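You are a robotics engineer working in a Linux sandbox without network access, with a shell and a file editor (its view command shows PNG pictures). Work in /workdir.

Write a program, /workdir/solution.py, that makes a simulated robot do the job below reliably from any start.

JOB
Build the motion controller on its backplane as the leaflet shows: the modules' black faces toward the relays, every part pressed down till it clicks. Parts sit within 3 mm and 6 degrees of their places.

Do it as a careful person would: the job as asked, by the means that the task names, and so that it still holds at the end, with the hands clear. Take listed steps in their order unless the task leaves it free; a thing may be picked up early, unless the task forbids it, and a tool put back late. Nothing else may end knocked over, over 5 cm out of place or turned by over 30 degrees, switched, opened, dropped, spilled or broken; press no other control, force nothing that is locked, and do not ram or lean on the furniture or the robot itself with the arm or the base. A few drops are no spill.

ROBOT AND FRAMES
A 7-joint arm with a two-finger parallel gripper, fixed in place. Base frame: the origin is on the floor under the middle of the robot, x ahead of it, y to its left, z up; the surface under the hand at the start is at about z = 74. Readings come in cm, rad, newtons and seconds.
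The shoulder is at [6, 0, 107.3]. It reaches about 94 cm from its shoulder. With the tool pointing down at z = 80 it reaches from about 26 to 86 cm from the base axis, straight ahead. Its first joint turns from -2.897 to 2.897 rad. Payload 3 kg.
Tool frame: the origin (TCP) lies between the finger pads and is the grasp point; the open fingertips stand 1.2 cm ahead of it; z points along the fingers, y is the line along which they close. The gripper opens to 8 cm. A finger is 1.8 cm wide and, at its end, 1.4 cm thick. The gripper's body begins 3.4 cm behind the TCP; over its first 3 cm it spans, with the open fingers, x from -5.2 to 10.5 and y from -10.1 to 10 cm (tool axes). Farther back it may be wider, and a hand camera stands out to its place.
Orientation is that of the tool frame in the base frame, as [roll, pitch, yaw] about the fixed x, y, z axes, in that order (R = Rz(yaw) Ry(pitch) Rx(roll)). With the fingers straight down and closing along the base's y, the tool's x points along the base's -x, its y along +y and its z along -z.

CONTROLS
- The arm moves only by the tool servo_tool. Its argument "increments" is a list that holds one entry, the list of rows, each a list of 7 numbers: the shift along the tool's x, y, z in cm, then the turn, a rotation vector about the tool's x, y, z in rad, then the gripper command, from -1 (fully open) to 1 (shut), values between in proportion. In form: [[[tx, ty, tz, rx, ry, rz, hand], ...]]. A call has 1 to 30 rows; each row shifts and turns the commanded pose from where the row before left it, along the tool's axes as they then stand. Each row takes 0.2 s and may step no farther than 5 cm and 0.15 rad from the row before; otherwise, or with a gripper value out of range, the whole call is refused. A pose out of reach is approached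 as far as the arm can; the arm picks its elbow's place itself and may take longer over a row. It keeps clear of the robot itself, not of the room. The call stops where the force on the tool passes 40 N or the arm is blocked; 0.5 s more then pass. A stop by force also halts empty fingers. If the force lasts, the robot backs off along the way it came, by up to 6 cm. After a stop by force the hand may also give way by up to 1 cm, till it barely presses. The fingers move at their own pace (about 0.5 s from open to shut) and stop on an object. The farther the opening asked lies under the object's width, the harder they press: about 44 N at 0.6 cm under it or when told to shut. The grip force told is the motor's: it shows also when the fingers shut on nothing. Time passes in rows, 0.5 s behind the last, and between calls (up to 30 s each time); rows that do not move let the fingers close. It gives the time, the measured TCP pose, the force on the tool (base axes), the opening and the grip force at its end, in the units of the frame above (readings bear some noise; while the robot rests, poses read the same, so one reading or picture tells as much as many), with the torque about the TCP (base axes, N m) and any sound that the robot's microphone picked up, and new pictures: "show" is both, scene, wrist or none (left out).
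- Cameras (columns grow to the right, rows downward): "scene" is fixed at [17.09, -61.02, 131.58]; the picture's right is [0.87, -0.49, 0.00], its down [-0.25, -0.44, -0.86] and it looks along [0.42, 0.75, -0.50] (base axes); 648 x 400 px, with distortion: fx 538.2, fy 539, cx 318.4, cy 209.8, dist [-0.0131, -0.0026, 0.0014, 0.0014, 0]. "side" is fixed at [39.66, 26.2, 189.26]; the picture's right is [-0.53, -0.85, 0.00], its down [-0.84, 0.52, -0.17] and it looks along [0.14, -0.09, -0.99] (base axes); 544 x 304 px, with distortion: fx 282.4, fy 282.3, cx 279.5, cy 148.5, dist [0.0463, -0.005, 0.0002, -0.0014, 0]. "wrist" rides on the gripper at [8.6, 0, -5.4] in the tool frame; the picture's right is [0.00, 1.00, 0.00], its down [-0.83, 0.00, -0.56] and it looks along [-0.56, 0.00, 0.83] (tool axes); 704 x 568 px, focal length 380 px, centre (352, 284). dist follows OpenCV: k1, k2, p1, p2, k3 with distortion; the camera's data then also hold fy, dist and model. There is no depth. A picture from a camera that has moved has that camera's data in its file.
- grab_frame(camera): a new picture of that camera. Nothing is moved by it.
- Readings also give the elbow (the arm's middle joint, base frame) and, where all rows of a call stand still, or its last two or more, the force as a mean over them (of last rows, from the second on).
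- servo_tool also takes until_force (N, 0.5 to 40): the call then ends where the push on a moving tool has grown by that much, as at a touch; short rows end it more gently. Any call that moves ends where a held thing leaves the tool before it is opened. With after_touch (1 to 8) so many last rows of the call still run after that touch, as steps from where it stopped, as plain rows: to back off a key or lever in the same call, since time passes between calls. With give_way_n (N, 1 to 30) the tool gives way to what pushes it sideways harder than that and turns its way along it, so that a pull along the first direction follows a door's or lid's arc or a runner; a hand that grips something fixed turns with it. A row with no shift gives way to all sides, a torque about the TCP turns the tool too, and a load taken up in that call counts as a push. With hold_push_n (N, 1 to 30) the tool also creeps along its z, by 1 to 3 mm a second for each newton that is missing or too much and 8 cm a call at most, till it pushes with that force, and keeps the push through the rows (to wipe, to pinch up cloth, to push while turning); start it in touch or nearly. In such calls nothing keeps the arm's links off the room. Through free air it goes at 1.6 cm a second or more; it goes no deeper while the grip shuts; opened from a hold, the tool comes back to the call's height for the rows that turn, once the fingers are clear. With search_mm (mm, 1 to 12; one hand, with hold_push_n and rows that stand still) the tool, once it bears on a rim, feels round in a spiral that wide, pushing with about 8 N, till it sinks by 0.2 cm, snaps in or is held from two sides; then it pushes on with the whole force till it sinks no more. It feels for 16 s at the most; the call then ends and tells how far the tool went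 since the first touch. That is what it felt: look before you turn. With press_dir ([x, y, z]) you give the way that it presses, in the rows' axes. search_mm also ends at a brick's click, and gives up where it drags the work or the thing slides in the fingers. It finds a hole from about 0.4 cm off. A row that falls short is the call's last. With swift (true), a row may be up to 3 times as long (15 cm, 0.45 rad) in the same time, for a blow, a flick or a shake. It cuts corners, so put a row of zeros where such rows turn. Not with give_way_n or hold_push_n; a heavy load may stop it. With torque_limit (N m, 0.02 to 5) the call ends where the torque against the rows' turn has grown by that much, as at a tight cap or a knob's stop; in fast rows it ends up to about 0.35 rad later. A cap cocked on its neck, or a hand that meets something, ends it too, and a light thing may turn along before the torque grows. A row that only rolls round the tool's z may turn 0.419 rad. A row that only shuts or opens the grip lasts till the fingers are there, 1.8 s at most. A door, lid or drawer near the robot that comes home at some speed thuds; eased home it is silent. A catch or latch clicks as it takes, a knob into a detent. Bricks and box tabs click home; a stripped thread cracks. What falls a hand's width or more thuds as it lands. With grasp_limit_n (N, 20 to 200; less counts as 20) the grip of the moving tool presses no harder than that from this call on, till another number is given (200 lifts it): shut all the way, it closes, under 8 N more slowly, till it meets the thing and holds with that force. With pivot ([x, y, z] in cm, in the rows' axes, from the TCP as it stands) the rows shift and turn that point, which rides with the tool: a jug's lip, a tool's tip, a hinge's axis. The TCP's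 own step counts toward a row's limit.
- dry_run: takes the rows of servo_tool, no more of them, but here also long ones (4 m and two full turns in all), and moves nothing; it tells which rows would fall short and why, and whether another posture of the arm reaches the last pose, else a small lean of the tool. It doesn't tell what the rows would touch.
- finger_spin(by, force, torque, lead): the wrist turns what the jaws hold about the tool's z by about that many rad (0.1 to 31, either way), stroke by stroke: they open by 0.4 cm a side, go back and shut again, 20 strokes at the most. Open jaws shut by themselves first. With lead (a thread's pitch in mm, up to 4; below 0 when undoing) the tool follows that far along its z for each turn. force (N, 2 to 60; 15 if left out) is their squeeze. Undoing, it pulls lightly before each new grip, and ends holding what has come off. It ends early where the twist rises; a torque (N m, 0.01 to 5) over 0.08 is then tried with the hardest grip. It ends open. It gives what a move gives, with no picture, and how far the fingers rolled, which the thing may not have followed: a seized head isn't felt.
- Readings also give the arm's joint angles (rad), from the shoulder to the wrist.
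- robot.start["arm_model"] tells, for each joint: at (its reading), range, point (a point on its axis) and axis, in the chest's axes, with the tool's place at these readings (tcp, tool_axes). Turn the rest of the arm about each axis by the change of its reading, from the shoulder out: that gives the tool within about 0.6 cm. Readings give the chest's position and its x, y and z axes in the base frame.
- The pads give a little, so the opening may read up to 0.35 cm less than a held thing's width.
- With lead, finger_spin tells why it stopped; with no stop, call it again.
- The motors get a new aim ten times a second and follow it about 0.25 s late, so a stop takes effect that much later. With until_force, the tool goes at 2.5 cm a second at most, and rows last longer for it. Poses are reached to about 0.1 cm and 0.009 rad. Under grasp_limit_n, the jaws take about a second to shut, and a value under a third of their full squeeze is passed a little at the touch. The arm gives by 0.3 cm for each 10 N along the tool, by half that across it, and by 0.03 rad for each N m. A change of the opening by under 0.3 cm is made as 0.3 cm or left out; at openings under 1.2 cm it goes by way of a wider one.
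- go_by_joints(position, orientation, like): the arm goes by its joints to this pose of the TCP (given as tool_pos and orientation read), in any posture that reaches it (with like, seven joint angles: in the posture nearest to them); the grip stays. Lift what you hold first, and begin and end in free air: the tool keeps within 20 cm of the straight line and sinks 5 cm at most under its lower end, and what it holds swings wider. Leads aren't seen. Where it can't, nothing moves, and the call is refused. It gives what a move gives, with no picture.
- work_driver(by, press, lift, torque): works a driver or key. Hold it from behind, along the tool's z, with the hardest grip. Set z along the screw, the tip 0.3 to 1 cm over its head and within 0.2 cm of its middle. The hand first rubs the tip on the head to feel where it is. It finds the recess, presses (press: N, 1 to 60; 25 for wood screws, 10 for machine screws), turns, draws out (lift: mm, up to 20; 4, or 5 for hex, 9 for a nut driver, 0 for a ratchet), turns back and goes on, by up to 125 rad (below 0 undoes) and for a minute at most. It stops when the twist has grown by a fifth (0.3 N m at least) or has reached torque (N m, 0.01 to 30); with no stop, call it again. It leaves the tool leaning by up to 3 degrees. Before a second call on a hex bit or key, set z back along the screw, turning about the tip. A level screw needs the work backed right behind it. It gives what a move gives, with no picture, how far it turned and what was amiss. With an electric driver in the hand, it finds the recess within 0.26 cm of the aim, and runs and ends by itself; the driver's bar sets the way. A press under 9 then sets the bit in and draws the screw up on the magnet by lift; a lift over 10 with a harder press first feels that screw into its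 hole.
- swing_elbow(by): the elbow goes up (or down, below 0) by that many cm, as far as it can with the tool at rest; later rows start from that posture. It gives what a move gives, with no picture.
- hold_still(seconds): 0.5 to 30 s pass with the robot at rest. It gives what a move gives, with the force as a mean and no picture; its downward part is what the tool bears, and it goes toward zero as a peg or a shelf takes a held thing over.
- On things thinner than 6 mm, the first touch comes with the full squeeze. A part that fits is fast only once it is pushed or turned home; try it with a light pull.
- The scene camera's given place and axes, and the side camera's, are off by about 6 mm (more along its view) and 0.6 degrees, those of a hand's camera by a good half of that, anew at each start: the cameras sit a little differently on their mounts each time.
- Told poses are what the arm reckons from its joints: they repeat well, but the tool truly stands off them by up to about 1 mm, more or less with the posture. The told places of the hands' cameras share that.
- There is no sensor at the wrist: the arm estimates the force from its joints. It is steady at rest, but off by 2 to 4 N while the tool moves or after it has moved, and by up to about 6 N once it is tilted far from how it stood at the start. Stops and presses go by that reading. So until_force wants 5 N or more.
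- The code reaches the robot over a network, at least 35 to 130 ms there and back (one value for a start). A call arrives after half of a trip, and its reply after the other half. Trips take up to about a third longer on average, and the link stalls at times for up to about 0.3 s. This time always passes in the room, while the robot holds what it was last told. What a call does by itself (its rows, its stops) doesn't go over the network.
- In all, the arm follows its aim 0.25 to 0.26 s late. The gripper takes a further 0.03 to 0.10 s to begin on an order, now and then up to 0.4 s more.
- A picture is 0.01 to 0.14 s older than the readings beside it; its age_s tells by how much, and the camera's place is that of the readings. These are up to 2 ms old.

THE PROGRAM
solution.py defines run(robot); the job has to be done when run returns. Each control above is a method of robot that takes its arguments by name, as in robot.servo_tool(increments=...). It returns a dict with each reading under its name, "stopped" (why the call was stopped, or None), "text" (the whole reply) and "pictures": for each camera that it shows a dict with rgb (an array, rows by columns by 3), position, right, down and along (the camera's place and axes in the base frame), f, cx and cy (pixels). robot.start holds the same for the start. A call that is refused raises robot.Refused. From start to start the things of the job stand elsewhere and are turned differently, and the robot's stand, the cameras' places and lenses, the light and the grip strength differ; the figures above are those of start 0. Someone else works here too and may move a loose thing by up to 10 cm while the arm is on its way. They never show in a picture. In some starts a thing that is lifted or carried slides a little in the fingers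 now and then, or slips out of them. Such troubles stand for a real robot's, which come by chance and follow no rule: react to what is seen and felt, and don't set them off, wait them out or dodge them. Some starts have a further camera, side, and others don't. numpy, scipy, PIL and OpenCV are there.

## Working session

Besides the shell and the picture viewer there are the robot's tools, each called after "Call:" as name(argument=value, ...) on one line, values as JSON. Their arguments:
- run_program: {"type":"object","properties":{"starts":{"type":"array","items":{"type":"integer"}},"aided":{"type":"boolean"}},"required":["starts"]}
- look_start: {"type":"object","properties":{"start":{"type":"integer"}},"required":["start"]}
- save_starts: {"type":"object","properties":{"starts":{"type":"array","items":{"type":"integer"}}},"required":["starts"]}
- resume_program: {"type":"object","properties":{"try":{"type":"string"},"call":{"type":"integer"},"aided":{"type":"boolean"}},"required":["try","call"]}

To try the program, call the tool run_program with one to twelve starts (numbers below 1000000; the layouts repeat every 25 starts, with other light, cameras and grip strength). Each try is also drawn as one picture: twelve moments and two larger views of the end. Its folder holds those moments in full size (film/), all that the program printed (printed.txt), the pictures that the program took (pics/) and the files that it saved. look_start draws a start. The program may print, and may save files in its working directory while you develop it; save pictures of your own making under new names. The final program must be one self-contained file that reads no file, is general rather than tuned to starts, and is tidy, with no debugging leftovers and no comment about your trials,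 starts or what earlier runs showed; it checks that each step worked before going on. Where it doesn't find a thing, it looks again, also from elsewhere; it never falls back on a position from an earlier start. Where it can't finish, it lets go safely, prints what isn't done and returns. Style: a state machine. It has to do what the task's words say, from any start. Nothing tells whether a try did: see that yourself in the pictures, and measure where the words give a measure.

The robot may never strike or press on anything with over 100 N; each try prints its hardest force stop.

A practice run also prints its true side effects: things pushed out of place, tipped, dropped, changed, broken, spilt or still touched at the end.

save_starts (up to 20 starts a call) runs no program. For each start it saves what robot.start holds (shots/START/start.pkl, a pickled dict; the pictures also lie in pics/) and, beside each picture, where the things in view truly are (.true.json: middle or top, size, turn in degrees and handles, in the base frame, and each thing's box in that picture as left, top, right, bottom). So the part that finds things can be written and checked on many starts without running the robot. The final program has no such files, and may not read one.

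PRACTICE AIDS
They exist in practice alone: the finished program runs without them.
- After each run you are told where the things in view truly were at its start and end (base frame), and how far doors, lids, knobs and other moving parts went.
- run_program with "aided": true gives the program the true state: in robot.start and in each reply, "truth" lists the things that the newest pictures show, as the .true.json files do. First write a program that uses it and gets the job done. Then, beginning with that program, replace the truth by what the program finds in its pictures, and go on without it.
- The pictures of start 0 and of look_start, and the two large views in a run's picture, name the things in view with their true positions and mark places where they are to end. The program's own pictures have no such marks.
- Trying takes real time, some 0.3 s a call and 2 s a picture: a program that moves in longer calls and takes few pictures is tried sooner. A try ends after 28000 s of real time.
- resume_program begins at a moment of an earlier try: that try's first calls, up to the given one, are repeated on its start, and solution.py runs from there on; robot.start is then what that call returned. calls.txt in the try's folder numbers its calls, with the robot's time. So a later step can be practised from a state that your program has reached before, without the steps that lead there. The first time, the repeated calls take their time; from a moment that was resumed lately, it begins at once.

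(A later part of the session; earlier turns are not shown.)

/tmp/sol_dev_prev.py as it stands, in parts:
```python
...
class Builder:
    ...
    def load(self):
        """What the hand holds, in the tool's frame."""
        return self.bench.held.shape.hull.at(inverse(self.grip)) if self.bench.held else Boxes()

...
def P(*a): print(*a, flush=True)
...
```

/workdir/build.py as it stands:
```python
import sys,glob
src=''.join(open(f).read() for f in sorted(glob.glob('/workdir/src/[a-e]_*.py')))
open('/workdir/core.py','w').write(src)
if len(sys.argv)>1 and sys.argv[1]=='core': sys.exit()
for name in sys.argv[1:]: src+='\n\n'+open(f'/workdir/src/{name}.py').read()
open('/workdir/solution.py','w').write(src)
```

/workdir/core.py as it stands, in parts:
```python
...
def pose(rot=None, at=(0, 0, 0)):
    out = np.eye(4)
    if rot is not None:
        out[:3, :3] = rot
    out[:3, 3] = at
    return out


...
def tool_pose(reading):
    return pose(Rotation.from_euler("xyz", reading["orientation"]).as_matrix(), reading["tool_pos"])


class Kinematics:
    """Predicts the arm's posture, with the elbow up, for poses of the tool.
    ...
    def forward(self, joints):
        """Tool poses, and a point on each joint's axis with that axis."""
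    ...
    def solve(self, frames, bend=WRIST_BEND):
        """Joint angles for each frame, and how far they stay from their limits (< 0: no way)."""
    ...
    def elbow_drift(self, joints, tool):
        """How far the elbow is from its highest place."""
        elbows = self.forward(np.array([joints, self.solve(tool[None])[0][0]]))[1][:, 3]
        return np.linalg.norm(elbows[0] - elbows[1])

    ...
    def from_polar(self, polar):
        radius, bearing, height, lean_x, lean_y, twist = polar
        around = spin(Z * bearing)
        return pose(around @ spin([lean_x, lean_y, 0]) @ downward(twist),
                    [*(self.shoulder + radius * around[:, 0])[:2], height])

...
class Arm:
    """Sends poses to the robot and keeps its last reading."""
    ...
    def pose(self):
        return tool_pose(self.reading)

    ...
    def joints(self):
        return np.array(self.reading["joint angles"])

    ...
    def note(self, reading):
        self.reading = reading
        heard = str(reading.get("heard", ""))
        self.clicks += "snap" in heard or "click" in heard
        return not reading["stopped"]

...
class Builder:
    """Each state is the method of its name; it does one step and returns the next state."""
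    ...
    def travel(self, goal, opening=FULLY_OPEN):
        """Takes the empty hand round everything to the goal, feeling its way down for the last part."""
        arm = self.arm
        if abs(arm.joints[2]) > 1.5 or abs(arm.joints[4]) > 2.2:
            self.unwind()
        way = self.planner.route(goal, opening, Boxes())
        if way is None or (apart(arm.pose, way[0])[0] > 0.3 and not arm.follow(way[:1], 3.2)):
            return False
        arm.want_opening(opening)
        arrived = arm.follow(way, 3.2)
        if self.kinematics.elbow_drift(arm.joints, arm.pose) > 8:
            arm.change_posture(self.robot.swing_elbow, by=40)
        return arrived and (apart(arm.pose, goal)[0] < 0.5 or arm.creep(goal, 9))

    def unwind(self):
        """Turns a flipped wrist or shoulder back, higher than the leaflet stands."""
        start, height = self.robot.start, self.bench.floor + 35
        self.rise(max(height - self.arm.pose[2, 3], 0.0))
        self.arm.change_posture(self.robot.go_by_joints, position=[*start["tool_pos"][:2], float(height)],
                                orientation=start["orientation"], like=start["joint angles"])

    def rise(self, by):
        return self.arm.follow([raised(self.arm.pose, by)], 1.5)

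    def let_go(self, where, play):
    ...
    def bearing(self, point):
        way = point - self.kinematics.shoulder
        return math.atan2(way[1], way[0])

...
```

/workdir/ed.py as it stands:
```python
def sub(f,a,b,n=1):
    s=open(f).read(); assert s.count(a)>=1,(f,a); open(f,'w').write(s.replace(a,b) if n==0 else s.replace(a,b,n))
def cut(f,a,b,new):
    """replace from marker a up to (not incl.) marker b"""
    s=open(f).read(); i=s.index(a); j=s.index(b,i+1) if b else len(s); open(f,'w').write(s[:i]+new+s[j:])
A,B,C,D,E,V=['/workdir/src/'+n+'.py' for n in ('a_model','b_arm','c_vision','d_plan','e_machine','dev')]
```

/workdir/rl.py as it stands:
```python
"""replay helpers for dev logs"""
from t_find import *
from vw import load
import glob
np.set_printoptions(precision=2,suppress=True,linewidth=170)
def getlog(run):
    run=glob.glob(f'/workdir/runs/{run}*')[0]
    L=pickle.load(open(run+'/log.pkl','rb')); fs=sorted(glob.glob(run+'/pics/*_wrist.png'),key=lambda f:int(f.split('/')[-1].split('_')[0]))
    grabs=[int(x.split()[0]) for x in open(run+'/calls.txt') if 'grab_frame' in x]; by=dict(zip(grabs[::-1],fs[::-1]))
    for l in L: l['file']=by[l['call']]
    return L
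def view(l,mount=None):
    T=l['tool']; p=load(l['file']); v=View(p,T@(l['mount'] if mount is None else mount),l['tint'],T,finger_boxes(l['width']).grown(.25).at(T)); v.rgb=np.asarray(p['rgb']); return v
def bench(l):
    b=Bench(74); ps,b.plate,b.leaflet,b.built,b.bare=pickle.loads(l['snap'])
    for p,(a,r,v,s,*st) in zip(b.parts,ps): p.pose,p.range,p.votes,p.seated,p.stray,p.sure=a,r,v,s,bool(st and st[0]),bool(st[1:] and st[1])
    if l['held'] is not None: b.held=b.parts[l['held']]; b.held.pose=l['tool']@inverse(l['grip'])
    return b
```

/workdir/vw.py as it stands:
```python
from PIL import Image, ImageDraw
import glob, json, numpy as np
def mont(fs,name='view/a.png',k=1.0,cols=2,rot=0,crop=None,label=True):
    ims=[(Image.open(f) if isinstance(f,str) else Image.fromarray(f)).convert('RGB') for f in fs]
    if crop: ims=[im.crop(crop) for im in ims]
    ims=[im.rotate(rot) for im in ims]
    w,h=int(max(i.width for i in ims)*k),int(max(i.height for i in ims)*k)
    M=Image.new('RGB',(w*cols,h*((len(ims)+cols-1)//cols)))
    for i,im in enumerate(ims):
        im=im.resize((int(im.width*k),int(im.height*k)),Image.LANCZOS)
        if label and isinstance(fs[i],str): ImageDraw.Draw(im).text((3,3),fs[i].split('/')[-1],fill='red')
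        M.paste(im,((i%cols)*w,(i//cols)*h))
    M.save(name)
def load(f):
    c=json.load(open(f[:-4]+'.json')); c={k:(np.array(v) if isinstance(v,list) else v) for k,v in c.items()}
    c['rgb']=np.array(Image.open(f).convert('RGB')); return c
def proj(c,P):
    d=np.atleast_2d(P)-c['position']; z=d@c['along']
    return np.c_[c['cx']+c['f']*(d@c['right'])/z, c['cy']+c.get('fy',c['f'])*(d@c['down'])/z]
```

View /workdir/view/a.png

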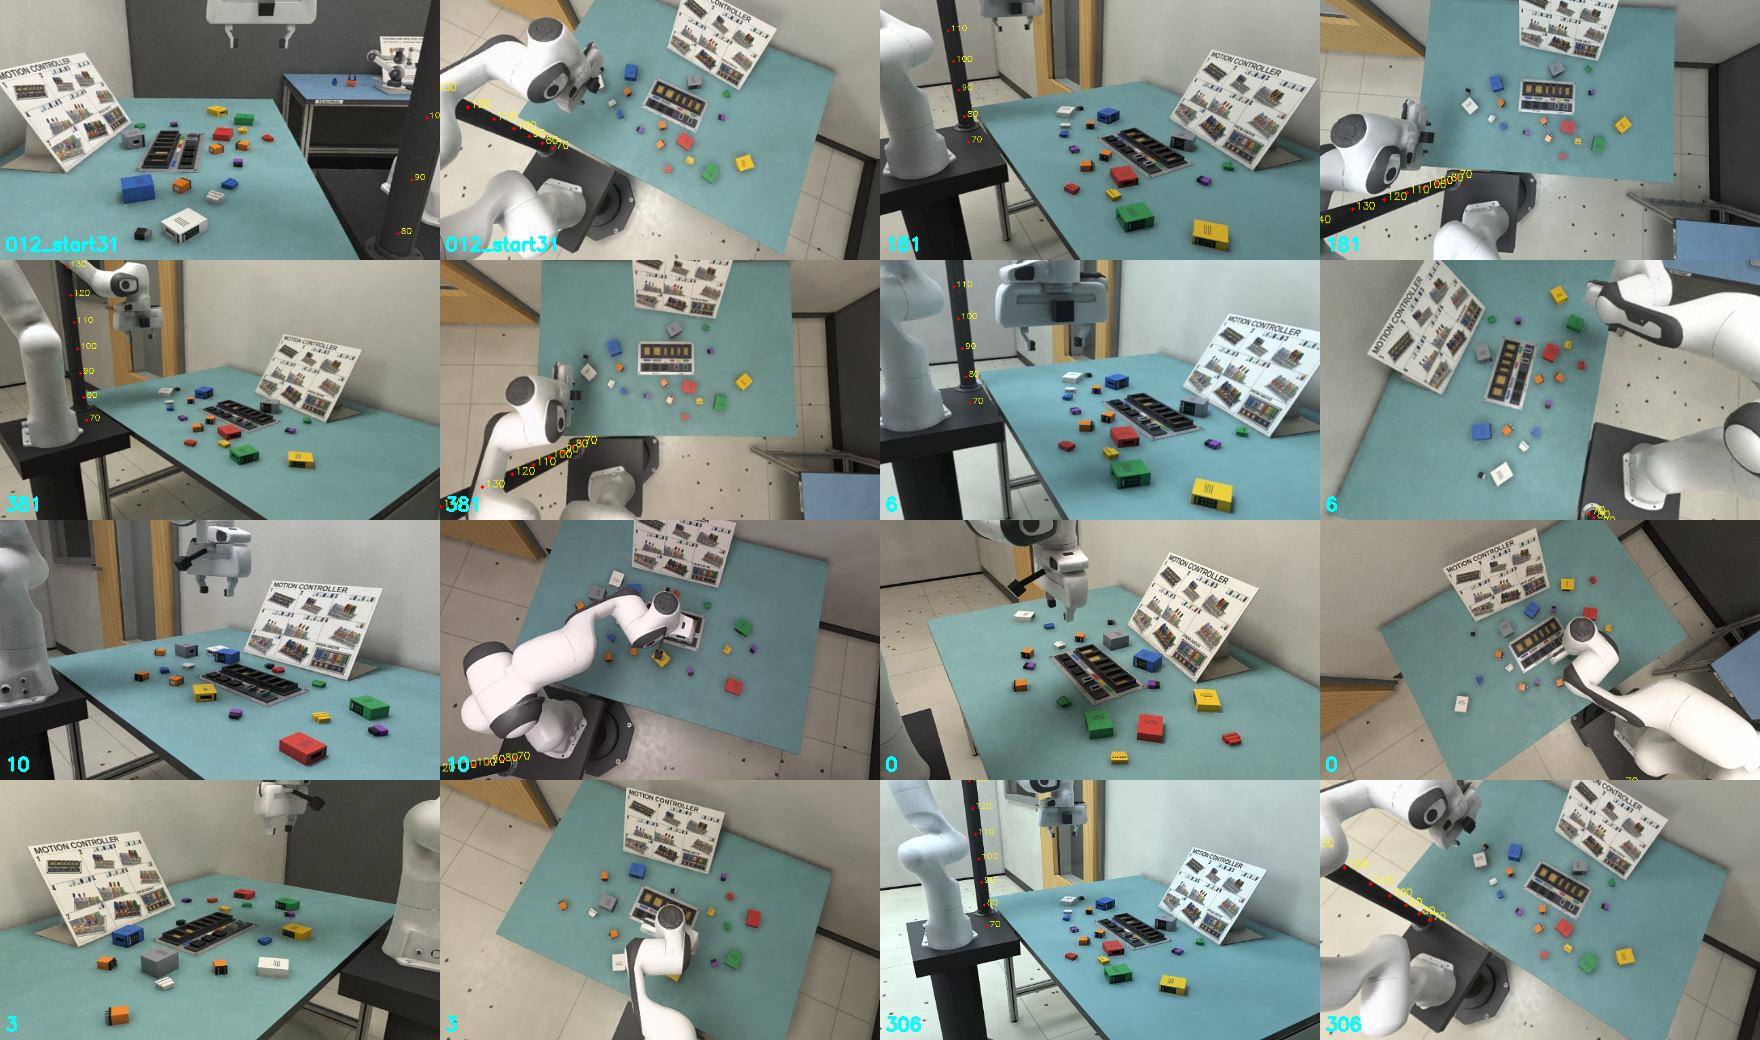

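```bash
cd /workdir; cat > /tmp/q.py <<'E'
from rl import *
import collections
K=Kinematics(pickle.load(open('shots/0/start.pkl','rb')))
G=collections.defaultdict(list)
for d in sorted(glob.glob('runs/031*')+glob.glob('runs/027*')):
    for l in pickle.load(open(d+'/log.pkl','rb')):
        if l['state'] in('VERIFY','APPROACH','FIND_PLATE'): G[l['state']].append(K.elbow_drift(l['joints'],l['tool']))
for k,v in G.items(): print(k,len(v),np.percentile(v,[50,90,99]),np.sort(v)[-8:])
for d in sorted(glob.glob('shots/*'),key=lambda d:int(d.split('/')[1])):
    s=pickle.load(open(d+'/start.pkl','rb')); k=Kinematics(s); x=k.elbow_drift(np.array(s['joint angles']),tool_pose(s))
    if x>5: print(d,round(x,1),end='; ')
print(K.low,K.high)
E
export OMP_NUM_THREADS=1 OPENBLAS_NUM_THREADS=1; ./py /tmp/q.py; grep -h UNWIND runs/0[23]*/printed.txt | wc -l;  grep -h UNWIND runs/0[23]*/printed.txt | head -20
```

```text
FIND_PLATE 24 [1.16 4.26 6.06] [2.45 2.91 3.24 3.36 3.58 4.56 4.83 6.43]
APPROACH 1150 [2.77 6.39 7.72] [7.8  7.84 7.88 7.9  7.9  7.91 7.97 7.99]
VERIFY 409 [2.37 5.19 8.16] [ 7.94  8.    8.15  8.16  8.47  9.97 10.48 11.11]
shots/1 13.9; shots/8 13.3; shots/11 10.2; shots/17 11.5; shots/22 5.5; shots/126 10.4; shots/181 21.5; shots/281 7.0; shots/306 7.8; shots/381 5.7; shots/431 8.3; [-2.86 -1.73 -2.86  0.1  -2.86 -0.58 -3.65] [2.86 1.73 2.86 3.04 2.86 3.12 2.08]
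5
    UNWIND [ 2.68  0.19 -2.03  2.76  0.36  0.5   1.36] [-0.71 -0.34 -0.02  2.38 -0.01  1.1  -0.73]
    UNWIND [ 1.46 -0.18 -1.58  2.6  -0.36  0.83 -0.07] [ 0.11 -0.64  0.01  2.62  0.01  1.16  0.12]
    UNWIND [ 2.18  0.07 -2.48  2.71  0.08  0.48  1.58] [-0.23 -0.53 -0.2   2.54 -0.11  1.13 -0.35]
    UNWIND [ 1.46  0.14 -1.67  2.83  0.42  0.35  1.27] [ 0.41 -0.37 -0.82  2.28 -0.3   1.13 -0.25]
    UNWIND [ 1.48  0.15 -1.67  2.82  0.44  0.36  1.26] [ 0.41 -0.37 -0.82  2.28 -0.29  1.14 -0.25]
```

```bash
cd /workdir && cat > /tmp/e.py <<'E'
from ed import *
cut(E,'    def unwind(self):','    def rise(self, by):','''    def unwind(self):
        """Brings a flipped or twisted arm back to its plain posture, higher than the leaflet stands."""
        arm, height = self.arm, self.bench.floor + 35
        self.rise(max(height - arm.pose[2, 3], 0.0))
        goal = self.kinematics.from_polar([45, np.clip(self.bearing(arm.pose[:3, 3]), -1, 1), height, 0, 0, 0])
        arm.change_posture(self.robot.go_by_joints, position=goal[:3, 3].tolist(),
                           orientation=Rotation.from_matrix(goal[:3, :3]).as_euler("xyz").tolist(),
                           like=self.kinematics.solve(goal[None])[0][0].tolist())

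''')
sub(E,'''        if abs(arm.joints[2]) > 1.5 or abs(arm.joints[4]) > 2.2:
''','''        flipped = abs(arm.joints[2]) > 1.5 or abs(arm.joints[4]) > 2.2
        if flipped or self.kinematics.elbow_drift(arm.joints, arm.pose) > 12:
''')
E
./py /tmp/e.py; cat src/stop.py; echo "STOP_AT = 0" > src/stop.py; cat > src/stuck.py <<'E'
_unw = Builder.unwind
def unwind(self):
    if self.arm.reading['time'] > 12: _unw(self)
Builder.unwind = unwind
_cp = Arm.change_posture
def change_posture(self, control, **a):
    try: self.note(control(**a))
    except self.robot.Refused as e: P('    REFUSED', e)
Arm.change_posture = change_posture
E
python3 build.py stop dev stuck
```

```text
STOP_AT=1
```

Call:
run_program(starts=[181], aided=true)

```text
start 181: the program ran to its end; ended at 131 s after 154 calls; force stops 0; side effects: none; picture: runs/039_start181/film.png
truly, at the start (base frame, cm): supply module middle [1.6, 64.8, 75.9], turned 110.0 degrees; processor module middle [31.9, 73.7, 76.2], turned 31.0 degrees; input module middle [-10.7, 52.9, 75.2], turned -43.0 degrees; output module middle [39.5, 46.1, 75.2], turned 168.0 degrees; safety module middle [67.0, 48.8, 75.2], turned 42.0 degrees; axis module middle [55.0, 38.5, 75.5], turned 79.0 degrees; terminal block middle [6.5, 44.2, 74.7], turned -126.0 degrees; memory block middle [-13.1, 60.2, 74.7], turned -97.0 degrees; terminal block middle [0.3, 47.6, 74.7], turned 151.0 degrees; terminal block middle [37.4, 32.0, 74.7], turned 113.0 degrees; terminal block middle [44.8, 39.6, 74.7], turned 89.0 degrees; terminal block middle [48.5, 75.6, 74.7], turned -134.0 degrees; plug-in relay middle [4.9, 55.2, 75.1], turned 147.0 degrees; plug-in relay middle [30.0, 40.4, 75.1], turned -116.0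 degrees; plug-in relay middle [27.2, 47.8, 75.1], turned 125.0 degrees; fuse carrier middle [18.2, 42.0, 74.7], turned 178.0 degrees
truly, at the end (base frame, cm): supply module middle [1.6, 64.8, 75.9], turned 110.0 degrees; processor module middle [31.9, 73.7, 76.2], turned 31.0 degrees; input module middle [-10.7, 52.9, 75.2], turned -43.0 degrees; output module middle [39.5, 46.1, 75.2], turned 168.0 degrees; safety module middle [67.0, 48.8, 75.2], turned 42.0 degrees; axis module middle [55.0, 38.5, 75.5], turned 79.0 degrees; terminal block middle [6.5, 44.2, 74.7], turned -126.0 degrees; memory block middle [-13.1, 60.2, 74.7], turned -97.0 degrees; terminal block middle [0.3, 47.6, 74.7], turned 151.0 degrees; terminal block middle [37.4, 32.0, 74.7], turned 113.0 degrees; terminal block middle [44.8, 39.6, 74.7], turned 89.0 degrees; terminal block middle [48.5, 75.6, 74.7], turned -134.0 degrees; plug-in relay middle [4.9, 55.2, 75.1], turned 147.0 degrees; plug-in relay middle [30.0, 40.4, 75.1], turned -116.0 degrees; plug-in relay middle [27.2, 47.8, 75.1], turned 125.0 degrees; fuse carrier middle [18.2, 42.0, 74.7], turned 178.0 degrees
Not done, since the backplane was not found. Still to be put in: supply module, processor module, input module, output module, safety module, axis module, blue terminal block, memory block, white terminal block, red terminal block, yellow terminal block, green terminal block, relay, relay, relay, fuse carrier, fuse carrier
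```

```bash
cd /workdir && ls runs | tail -1; head -30 runs/038_start181/dev.txt | cut -c1-260
```

```text
039_start181head: cannot open 'runs/038_start181/dev.txt' for reading: No such file or directory
```

```bash
cd /workdir && head -32 runs/039_start181/dev.txt | cut -c1-330; grep -h REFUSED runs/039_start181/dev.txt | cut -c1-300 | sort | uniq -c | sort -rn | head -4
```

```text
    SHORT out of reach, approached as far as the arm can: row 7 (row 7: the arm would meet the robot's body; short by 1.7 cm and 0.052 rad) [ 0.25 -1.45  1.05  2.29  1.12  1.86  0.78]
    FLY failed travel [ -7.94  40.9  109.13] [ 23.97  53.47 108.93] [ 0.25 -1.45  1.05  2.29  1.12  1.86  0.78] w 8.01
    SHORT out of reach, approached as far as the arm can: row 9 (row 9: the arm would meet the robot's body; short by 0.3 cm and 0.017 rad) [-0.19 -1.54  1.02  2.12  1.24  2.02  0.13]
    FLY failed travel [  2.11  47.2  110.68] [ 23.23  51.28 113.4 ] [-0.19 -1.55  1.02  2.12  1.24  2.02  0.13] w 8.01
    SHORT out of reach, approached as far as the arm can: row 3 (row 3: the arm would meet the robot's body; short by 2.0 cm and 0.052 rad) [-0.19 -1.55  1.02  2.12  1.24  2.02  0.13]
    FLY failed travel [  2.11  47.2  110.68] [ 24.71  55.66 104.45] [-0.19 -1.55  1.02  2.12  1.24  2.02  0.13] w 8.01
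    SHORT out of reach, approached as far as the arm can: row 3 (row 3: the arm would meet the robot's body; short by 2.8 cm and 0.017 rad) [-0.19 -1.55  1.02  2.12  1.24  2.02  0.13]
    FLY failed travel [  2.11  47.2  110.68] [ 46.49   0.13 113.4 ] [-0.19 -1.55  1.02  2.12  1.24  2.02  0.13] w 8.01
    REFUSED it found no way there; nothing moved
    UNWIND [-0.19 -1.55  1.02  2.12  1.24  2.02  0.13] [-0.19 -1.55  1.02  2.12  1.24  2.02  0.13]
    SHORT out of reach, approached as far as the arm can: row 3 (row 3: the arm would meet the robot's body; short by 2.8 cm and 0.017 rad) [-0.19 -1.55  1.02  2.12  1.24  2.02  0.13]
    FLY failed travel [  2.11  47.2  110.68] [ 44.18   0.13 117.88] [-0.19 -1.55  1.02  2.12  1.24  2.02  0.13] w 8.01
    REFUSED it found no way there; nothing moved
    UNWIND [-0.19 -1.55  1.02  2.12  1.24  2.02  0.13] [-0.19 -1.55  1.02  2.12  1.24  2.02  0.13]
    SHORT out of reach, approached as far as the arm can: row 3 (row 3: the arm would meet the robot's body; short by 2.8 cm and 0.017 rad) [-0.19 -1.55  1.02  2.12  1.24  2.02  0.13]
    FLY failed travel [  2.11  47.2  110.68] [ 48.8    0.12 108.93] [-0.19 -1.55  1.02  2.12  1.24  2.02  0.13] w 8.01
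    REFUSED it found no way there; nothing moved
    UNWIND [-0.19 -1.55  1.02  2.12  1.24  2.02  0.13] [-0.19 -1.55  1.02  2.12  1.24  2.02  0.13]
    SHORT out of reach, approached as far as the arm can: row 3 (row 3: the arm would meet the robot's body; short by 1.8 cm and 0.052 rad) [-0.19 -1.55  1.02  2.12  1.24  2.02  0.13]
    FLY failed travel [  2.11  47.2  110.68] [ 23.97  53.47 108.93] [-0.19 -1.55  1.02  2.12  1.24  2.02  0.13] w 8.01
    REFUSED it found no way there; nothing moved
    UNWIND [-0.19 -1.55  1.02  2.12  1.24  2.02  0.13] [-0.19 -1.55  1.02  2.12  1.24  2.02  0.13]
    SHORT out of reach, approached as far as the arm can: row 3 (row 3: the arm would meet the robot's body; short by 1.9 cm and 0.052 rad) [-0.19 -1.55  1.02  2.12  1.24  2.02  0.13]
    FLY failed travel [  2.11  47.2  110.68] [ 23.23  51.28 113.4 ] [-0.19 -1.55  1.02  2.12  1.24  2.02  0.13] w 8.01
    REFUSED it found no way there; nothing moved
    UNWIND [-0.19 -1.55  1.02  2.12  1.24  2.02  0.13] [-0.19 -1.55  1.02  2.12  1.24  2.02  0.13]
    SHORT out of reach, approached as far as the arm can: row 3 (row 3: the arm would meet the robot's body; short by 2.0 cm and 0.052 rad) [-0.19 -1.55  1.02  2.12  1.24  2.02  0.13]
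    FLY failed travel [  2.11  47.2  110.68] [ 24.71  55.66 104.45] [-0.19 -1.55  1.02  2.12  1.24  2.02  0.13] w 8.01
    REFUSED it found no way there; nothing moved
    UNWIND [-0.19 -1.55  1.02  2.12  1.24  2.02  0.13] [-0.19 -1.55  1.02  2.12  1.24  2.02  0.13]
    SHORT out of reach, approached as far as the arm can: row 3 (row 3: the arm would meet the robot's body; short by 2.5 cm and 0.017 rad) [-0.19 -1.55  1.02  2.13  1.24  2.02  0.13]
    FLY failed travel [  2.21  47.17 110.7 ] [ 34.54  28.71 113.4 ] [-0.19 -1.55  1.02  2.13  1.24  2.02  0.13] w 8.01
     36     REFUSED it found no way there; nothing moved
```

```bash
cd /workdir && cat > /tmp/q.py <<'E'
from rl import *
import json
s=pickle.load(open('shots/181/start.pkl','rb')); K=Kinematics(s)
for q in (s['joint angles'],[0.25,-1.445,1.052,2.288,1.121,1.861,0.78],[-0.19,-1.55,1.02,2.12,1.24,2.02,0.13]):
    t,p,a=K.forward(np.array([q])); print(p[0,[1,3,4,6]].tolist().__repr__()[:0],p[0,[1,3,4,6]].round(1).tolist(),a[0,5])
print(K.points,K.axes)
E
export OMP_NUM_THREADS=1 OPENBLAS_NUM_THREADS=1; ./py /tmp/q.py; sed -i 's/> 12: _unw/> -1: _unw/' src/stuck.py; python3 build.py stop dev stuck; python3 - <<'E'
import cv2,numpy as np
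a=[cv2.imread(f) for f in('shots/181/pics/000_side.png','runs/029_start156/pics/000_side.png')]
cv2.imwrite('view/a.png',np.hstack([cv2.resize(i[100:,:300],None,fx=2.5,fy=2.5) for i in a]))
E
```

```text
 [[6.0, -0.0, 107.3], [-10.5, -12.1, 132.7], [-12.9, 27.0, 129.9], [-12.4, 35.8, 119.2]] [-1.    0.06 -0.  ]
 [[6.0, -0.0, 107.3], [-25.6, -0.7, 115.3], [-12.7, 33.4, 129.8], [-7.9, 40.9, 119.2]] [-0.84  0.54  0.  ]
 [[6.0, -0.0, 107.3], [-23.6, 12.8, 112.3], [-4.5, 41.3, 131.4], [2.0, 47.3, 120.7]] [-0.68  0.73 -0.  ]
[[  6.01  -0.01 107.31]
 [  6.01  -0.01 107.31]
 [ -7.21 -18.69 129.1 ]
 [-10.53 -12.08 132.75]
 [-12.93  27.01 129.85]
 [-12.93  27.01 129.85]
 [-12.36  35.82 119.17]] [[ 0.    0.    1.  ]
 [-0.82  0.58  0.  ]
 [-0.42 -0.59  0.69]
 [-0.81 -0.09 -0.57]
 [ 0.06  0.97 -0.24]
 [-1.    0.06 -0.  ]
 [ 0.    0.   -1.  ]]
```

View /workdir/view/a.png

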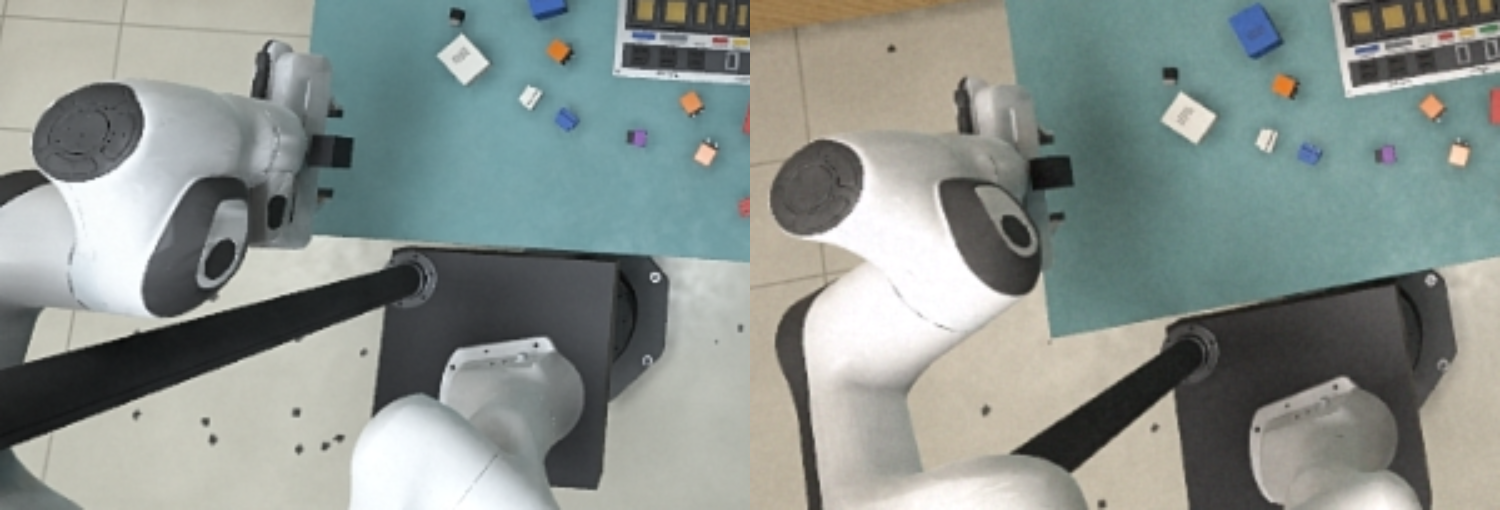

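Call:
run_program(starts=[181], aided=true)

```text
start 181: the program ran to its end; ended at 135 s after 162 calls; force stops 0; side effects: none; picture: runs/040_start181/film.png
truly, at the start (base frame, cm): supply module middle [1.6, 64.8, 75.9], turned 110.0 degrees; processor module middle [31.9, 73.7, 76.2], turned 31.0 degrees; input module middle [-10.7, 52.9, 75.2], turned -43.0 degrees; output module middle [39.5, 46.1, 75.2], turned 168.0 degrees; safety module middle [67.0, 48.8, 75.2], turned 42.0 degrees; axis module middle [55.0, 38.5, 75.5], turned 79.0 degrees; terminal block middle [6.5, 44.2, 74.7], turned -126.0 degrees; memory block middle [-13.1, 60.2, 74.7], turned -97.0 degrees; terminal block middle [0.3, 47.6, 74.7], turned 151.0 degrees; terminal block middle [37.4, 32.0, 74.7], turned 113.0 degrees; terminal block middle [44.8, 39.6, 74.7], turned 89.0 degrees; terminal block middle [48.5, 75.6, 74.7], turned -134.0 degrees; plug-in relay middle [4.9, 55.2, 75.1], turned 147.0 degrees; plug-in relay middle [30.0, 40.4, 75.1], turned -116.0 degrees; plug-in relay middle [27.2, 47.8, 75.1], turned 125.0 degrees; fuse carrier middle [18.2, 42.0, 74.7], turned 178.0 degrees
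truly, at the end (base frame, cm): supply module middle [1.6, 64.8, 75.9], turned 110.0 degrees; processor module middle [31.9, 73.7, 76.2], turned 31.0 degrees; input module middle [-10.7, 52.9, 75.2], turned -43.0 degrees; output module middle [39.5, 46.1, 75.2], turned 168.0 degrees; safety module middle [67.0, 48.8, 75.2], turned 42.0 degrees; axis module middle [55.0, 38.5, 75.5], turned 79.0 degrees; terminal block middle [6.5, 44.2, 74.7], turned -126.0 degrees; memory block middle [-13.1, 60.2, 74.7], turned -97.0 degrees; terminal block middle [0.3, 47.6, 74.7], turned 151.0 degrees; terminal block middle [37.4, 32.0, 74.7], turned 113.0 degrees; terminal block middle [44.8, 39.6, 74.7], turned 89.0 degrees; terminal block middle [48.5, 75.6, 74.7], turned -134.0 degrees; plug-in relay middle [4.9, 55.2, 75.1], turned 147.0 degrees; plug-in relay middle [30.0, 40.4, 75.1], turned -116.0 degrees; plug-in relay middle [27.2, 47.8, 75.1], turned 125.0 degrees; fuse carrier middle [18.2, 42.0, 74.7], turned 178.0 degrees
Not done, since the backplane was not found. Still to be put in: supply module, processor module, input module, output module, safety module, axis module, blue terminal block, memory block, white terminal block, red terminal block, yellow terminal block, green terminal block, relay, relay, relay, fuse carrier, fuse carrier
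```

```bash
cd /workdir && d=runs/$(ls runs | tail -1); echo $d; head -12 $d/dev.txt | cut -c1-230
```

```text
runs/040_start181
    REFUSED it found no way there; nothing moved
    UNWIND [ 0.95 -0.81  0.91  2.44  0.63  1.32  1.51] [ 0.95 -0.81  0.91  2.44  0.63  1.32  1.51]
    SHORT out of reach, approached as far as the arm can: row 7 (row 7: the arm would meet the robot's body; short by 1.7 cm and 0.052 rad) [ 0.25 -1.45  1.05  2.29  1.12  1.86  0.78]
    FLY failed travel [ -7.94  40.86 109.12] [ 23.97  53.47 108.93] [ 0.25 -1.45  1.05  2.29  1.12  1.86  0.78] w 8.01
    REFUSED it found no way there; nothing moved
    UNWIND [ 0.25 -1.45  1.05  2.29  1.12  1.86  0.78] [ 0.25 -1.45  1.05  2.29  1.12  1.86  0.78]
    SHORT out of reach, approached as far as the arm can: row 9 (row 9: the arm would meet the robot's body; short by 0.3 cm and 0.017 rad) [-0.19 -1.55  1.02  2.12  1.24  2.02  0.13]
    FLY failed travel [  2.11  47.19 110.71] [ 23.23  51.28 113.4 ] [-0.19 -1.55  1.02  2.12  1.24  2.02  0.13] w 8.01
    REFUSED it found no way there; nothing moved
    UNWIND [-0.19 -1.55  1.02  2.12  1.24  2.02  0.13] [-0.19 -1.55  1.02  2.12  1.24  2.02  0.13]
    SHORT out of reach, approached as far as the arm can: row 3 (row 3: the arm would meet the robot's body; short by 2.0 cm and 0.052 rad) [-0.19 -1.55  1.02  2.12  1.24  2.02  0.13]
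    FLY failed travel [  2.11  47.2  110.71] [ 24.71  55.66 104.45] [-0.19 -1.55  1.02  2.12  1.24  2.02  0.13] w 8.01
```

```bash
cd /workdir; python3 - <<'E'
import cv2,numpy as np,json,glob
out=[]
for f in glob.glob('shots/*/pics/000_s*[e].json')+glob.glob('runs/*/pics/000_s*e.json'):
    if 'true' in f: continue
    j=json.load(open(f)); R=np.array([j['right'],j['down'],j['along']]).T; p=np.array(j['position']); top=0
    for z in range(80,220,2):
        q=(np.array([-16.5,18,z])-p)@R
        if q[2]>5:
            u,v=q[0]/q[2]*j['f']+j['cx'],q[1]/q[2]*j['f']+j['cy']
            if 5<u<2*j['cx']-15 and 5<v<2*j['cy']-15: top=z
    out.append((top,f))
out.sort(reverse=True); print(out[:8]); ims=[]
for t,f in out[:4]:
    j=json.load(open(f)); R=np.array([j['right'],j['down'],j['along']]).T; p=np.array(j['position']); im=cv2.imread(f[:-4]+'png')
    for z in range(80,200,10):
        q=(np.array([-16.5,18,z])-p)@R
        if q[2]>5: u=(int(q[0]/q[2]*j['f']+j['cx']),int(q[1]/q[2]*j['f']+j['cy'])); cv2.circle(im,u,2,(0,0,255),-1); cv2.putText(im,str(z),(u[0]+4,u[1]),0,.4,(0,255,255),1)
    ims.append(cv2.resize(im,(544,320)))
cv2.imwrite('view/a.png',np.vstack([np.hstack(ims[:2]),np.hstack(ims[2:])]))
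E
```

```text
[(138, 'shots/381/pics/000_side.json'), (136, 'shots/181/pics/000_side.json'), (136, 'runs/040_start181/pics/000_side.json'), (136, 'runs/039_start181/pics/000_side.json'), (136, 'runs/037_start181/pics/000_side.json'), (136, 'runs/035_start181/pics/000_side.json'), (134, 'shots/256/pics/000_side.json'), (134, 'shots/126/pics/000_scene.json')]
```

View /workdir/view/a.png

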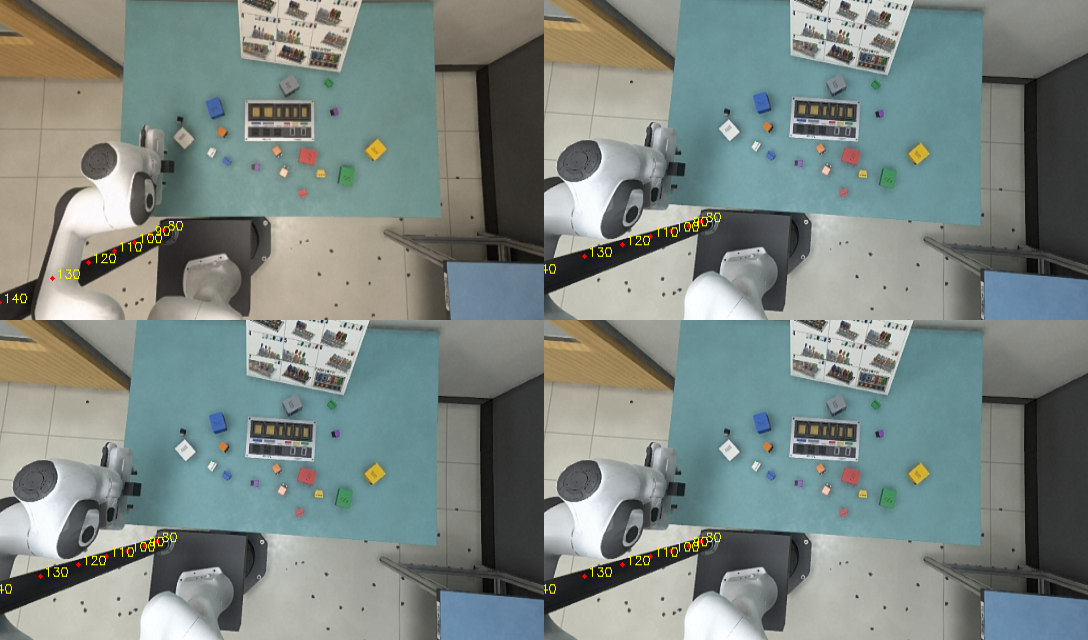

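```bash
cd /workdir && ls && wc -l src/*.py && md5sum keep/*.py solution.py
```

```text
__pycache__
an.sh
ba.pkl
ba.py
build.py
cases
col.py
core.py
cv.py
drops.py
ed.py
exp1.py
exp2.py
exp3.py
exp4.py
he.py
keep
lg.sh
lib0.py
meas.py
mkcases.py
pics
plates.pkl
py
rl.py
runs
shots
sm.sh
solution.py
src
st.sh
start0
t_cases.py
t_end.py
t_far.py
t_find.py
t_held.py
t_holds.py
t_lab.py
t_lbl.py
t_lean.py
t_lean2.py
t_lean3.py
t_lean4.py
t_marks.py
t_marks2.py
t_mem.py
t_mem2.py
t_mem3.py
t_mem4.py
t_memuse.py
t_plate.py
t_route.py
t_seat.py
t_stray.py
t_syn2.py
t_synth.py
t_tilt.py
view
vw.py
   284 src/a_model.py
   283 src/b_arm.py
   679 src/c_vision.py
   615 src/d_plan.py
   112 src/dev.py
   443 src/e_machine.py
     1 src/flip.py
     1 src/inj.py
     1 src/quit.py
     1 src/stop.py
     9 src/stuck.py
    12 src/talk.py
    19 src/tilt.py
  2460 total
5ebbe920e74977cfe80f8b5ab0c4dd1b  keep/solution_022.py
6ba137c70c8debbd90a9c6c1f7c15750  keep/solution_029.py
f2faa333ced21c6230c1d477396a4c32  keep/solution_035.py
25860e20c9afc7e736492a59ca5b6042  solution.py
```

```bash
cd /workdir && diff -r keep/src_035 src; cat /tmp/m.py; ls runs | tail -8
```

```text
Only in src: dev.py
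diff -r keep/src_035/e_machine.py src/e_machine.py
80c80,81
<         if abs(arm.joints[2]) > 1.5 or abs(arm.joints[4]) > 2.2:
---
>         flipped = abs(arm.joints[2]) > 1.5 or abs(arm.joints[4]) > 2.2
>         if flipped or self.kinematics.elbow_drift(arm.joints, arm.pose) > 12:
92,96c93,99
<         """Turns a flipped wrist or shoulder back, higher than the leaflet stands."""
<         start, height = self.robot.start, self.bench.floor + 35
<         self.rise(max(height - self.arm.pose[2, 3], 0.0))
<         self.arm.change_posture(self.robot.go_by_joints, position=[*start["tool_pos"][:2], float(height)],
<                                 orientation=start["orientation"], like=start["joint angles"])
---
>         """Brings a flipped or twisted arm back to its plain posture, higher than the leaflet stands."""
>         arm, height = self.arm, self.bench.floor + 35
>         self.rise(max(height - arm.pose[2, 3], 0.0))
>         goal = self.kinematics.from_polar([45, np.clip(self.bearing(arm.pose[:3, 3]), -1, 1), height, 0, 0, 0])
>         arm.change_posture(self.robot.go_by_joints, position=goal[:3, 3].tolist(),
>                            orientation=Rotation.from_matrix(goal[:3, :3]).as_euler("xyz").tolist(),
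>                            like=self.kinematics.solve(goal[None])[0][0].tolist())
Only in src: flip.py
Only in src: inj.py
Only in src: quit.py
Only in src: stop.py
Only in src: stuck.py
Only in src: talk.py
Only in src: tilt.py
import glob,cv2,numpy as np
ims=[]
for d in sorted(glob.glob('/workdir/runs/029*')):
    fs=sorted(glob.glob(d+'/pics/*_wrist.png'),key=lambda f:int(f.split('/')[-1].split('_')[0]))
    im=cv2.imread(fs[-4]); im=im[90:430,92:612]; im=cv2.resize(im,(520,340))
    cv2.putText(im,d[-3:],(5,25),0,.9,(255,255,255),2); ims.append(im)
cv2.imwrite('/workdir/view/a.png',np.vstack([np.hstack(ims[i:i+3]) for i in range(0,12,3)]))
035_start183
035_start184
035_start185
035_start186
035_start187
037_start181
039_start181
040_start181
```

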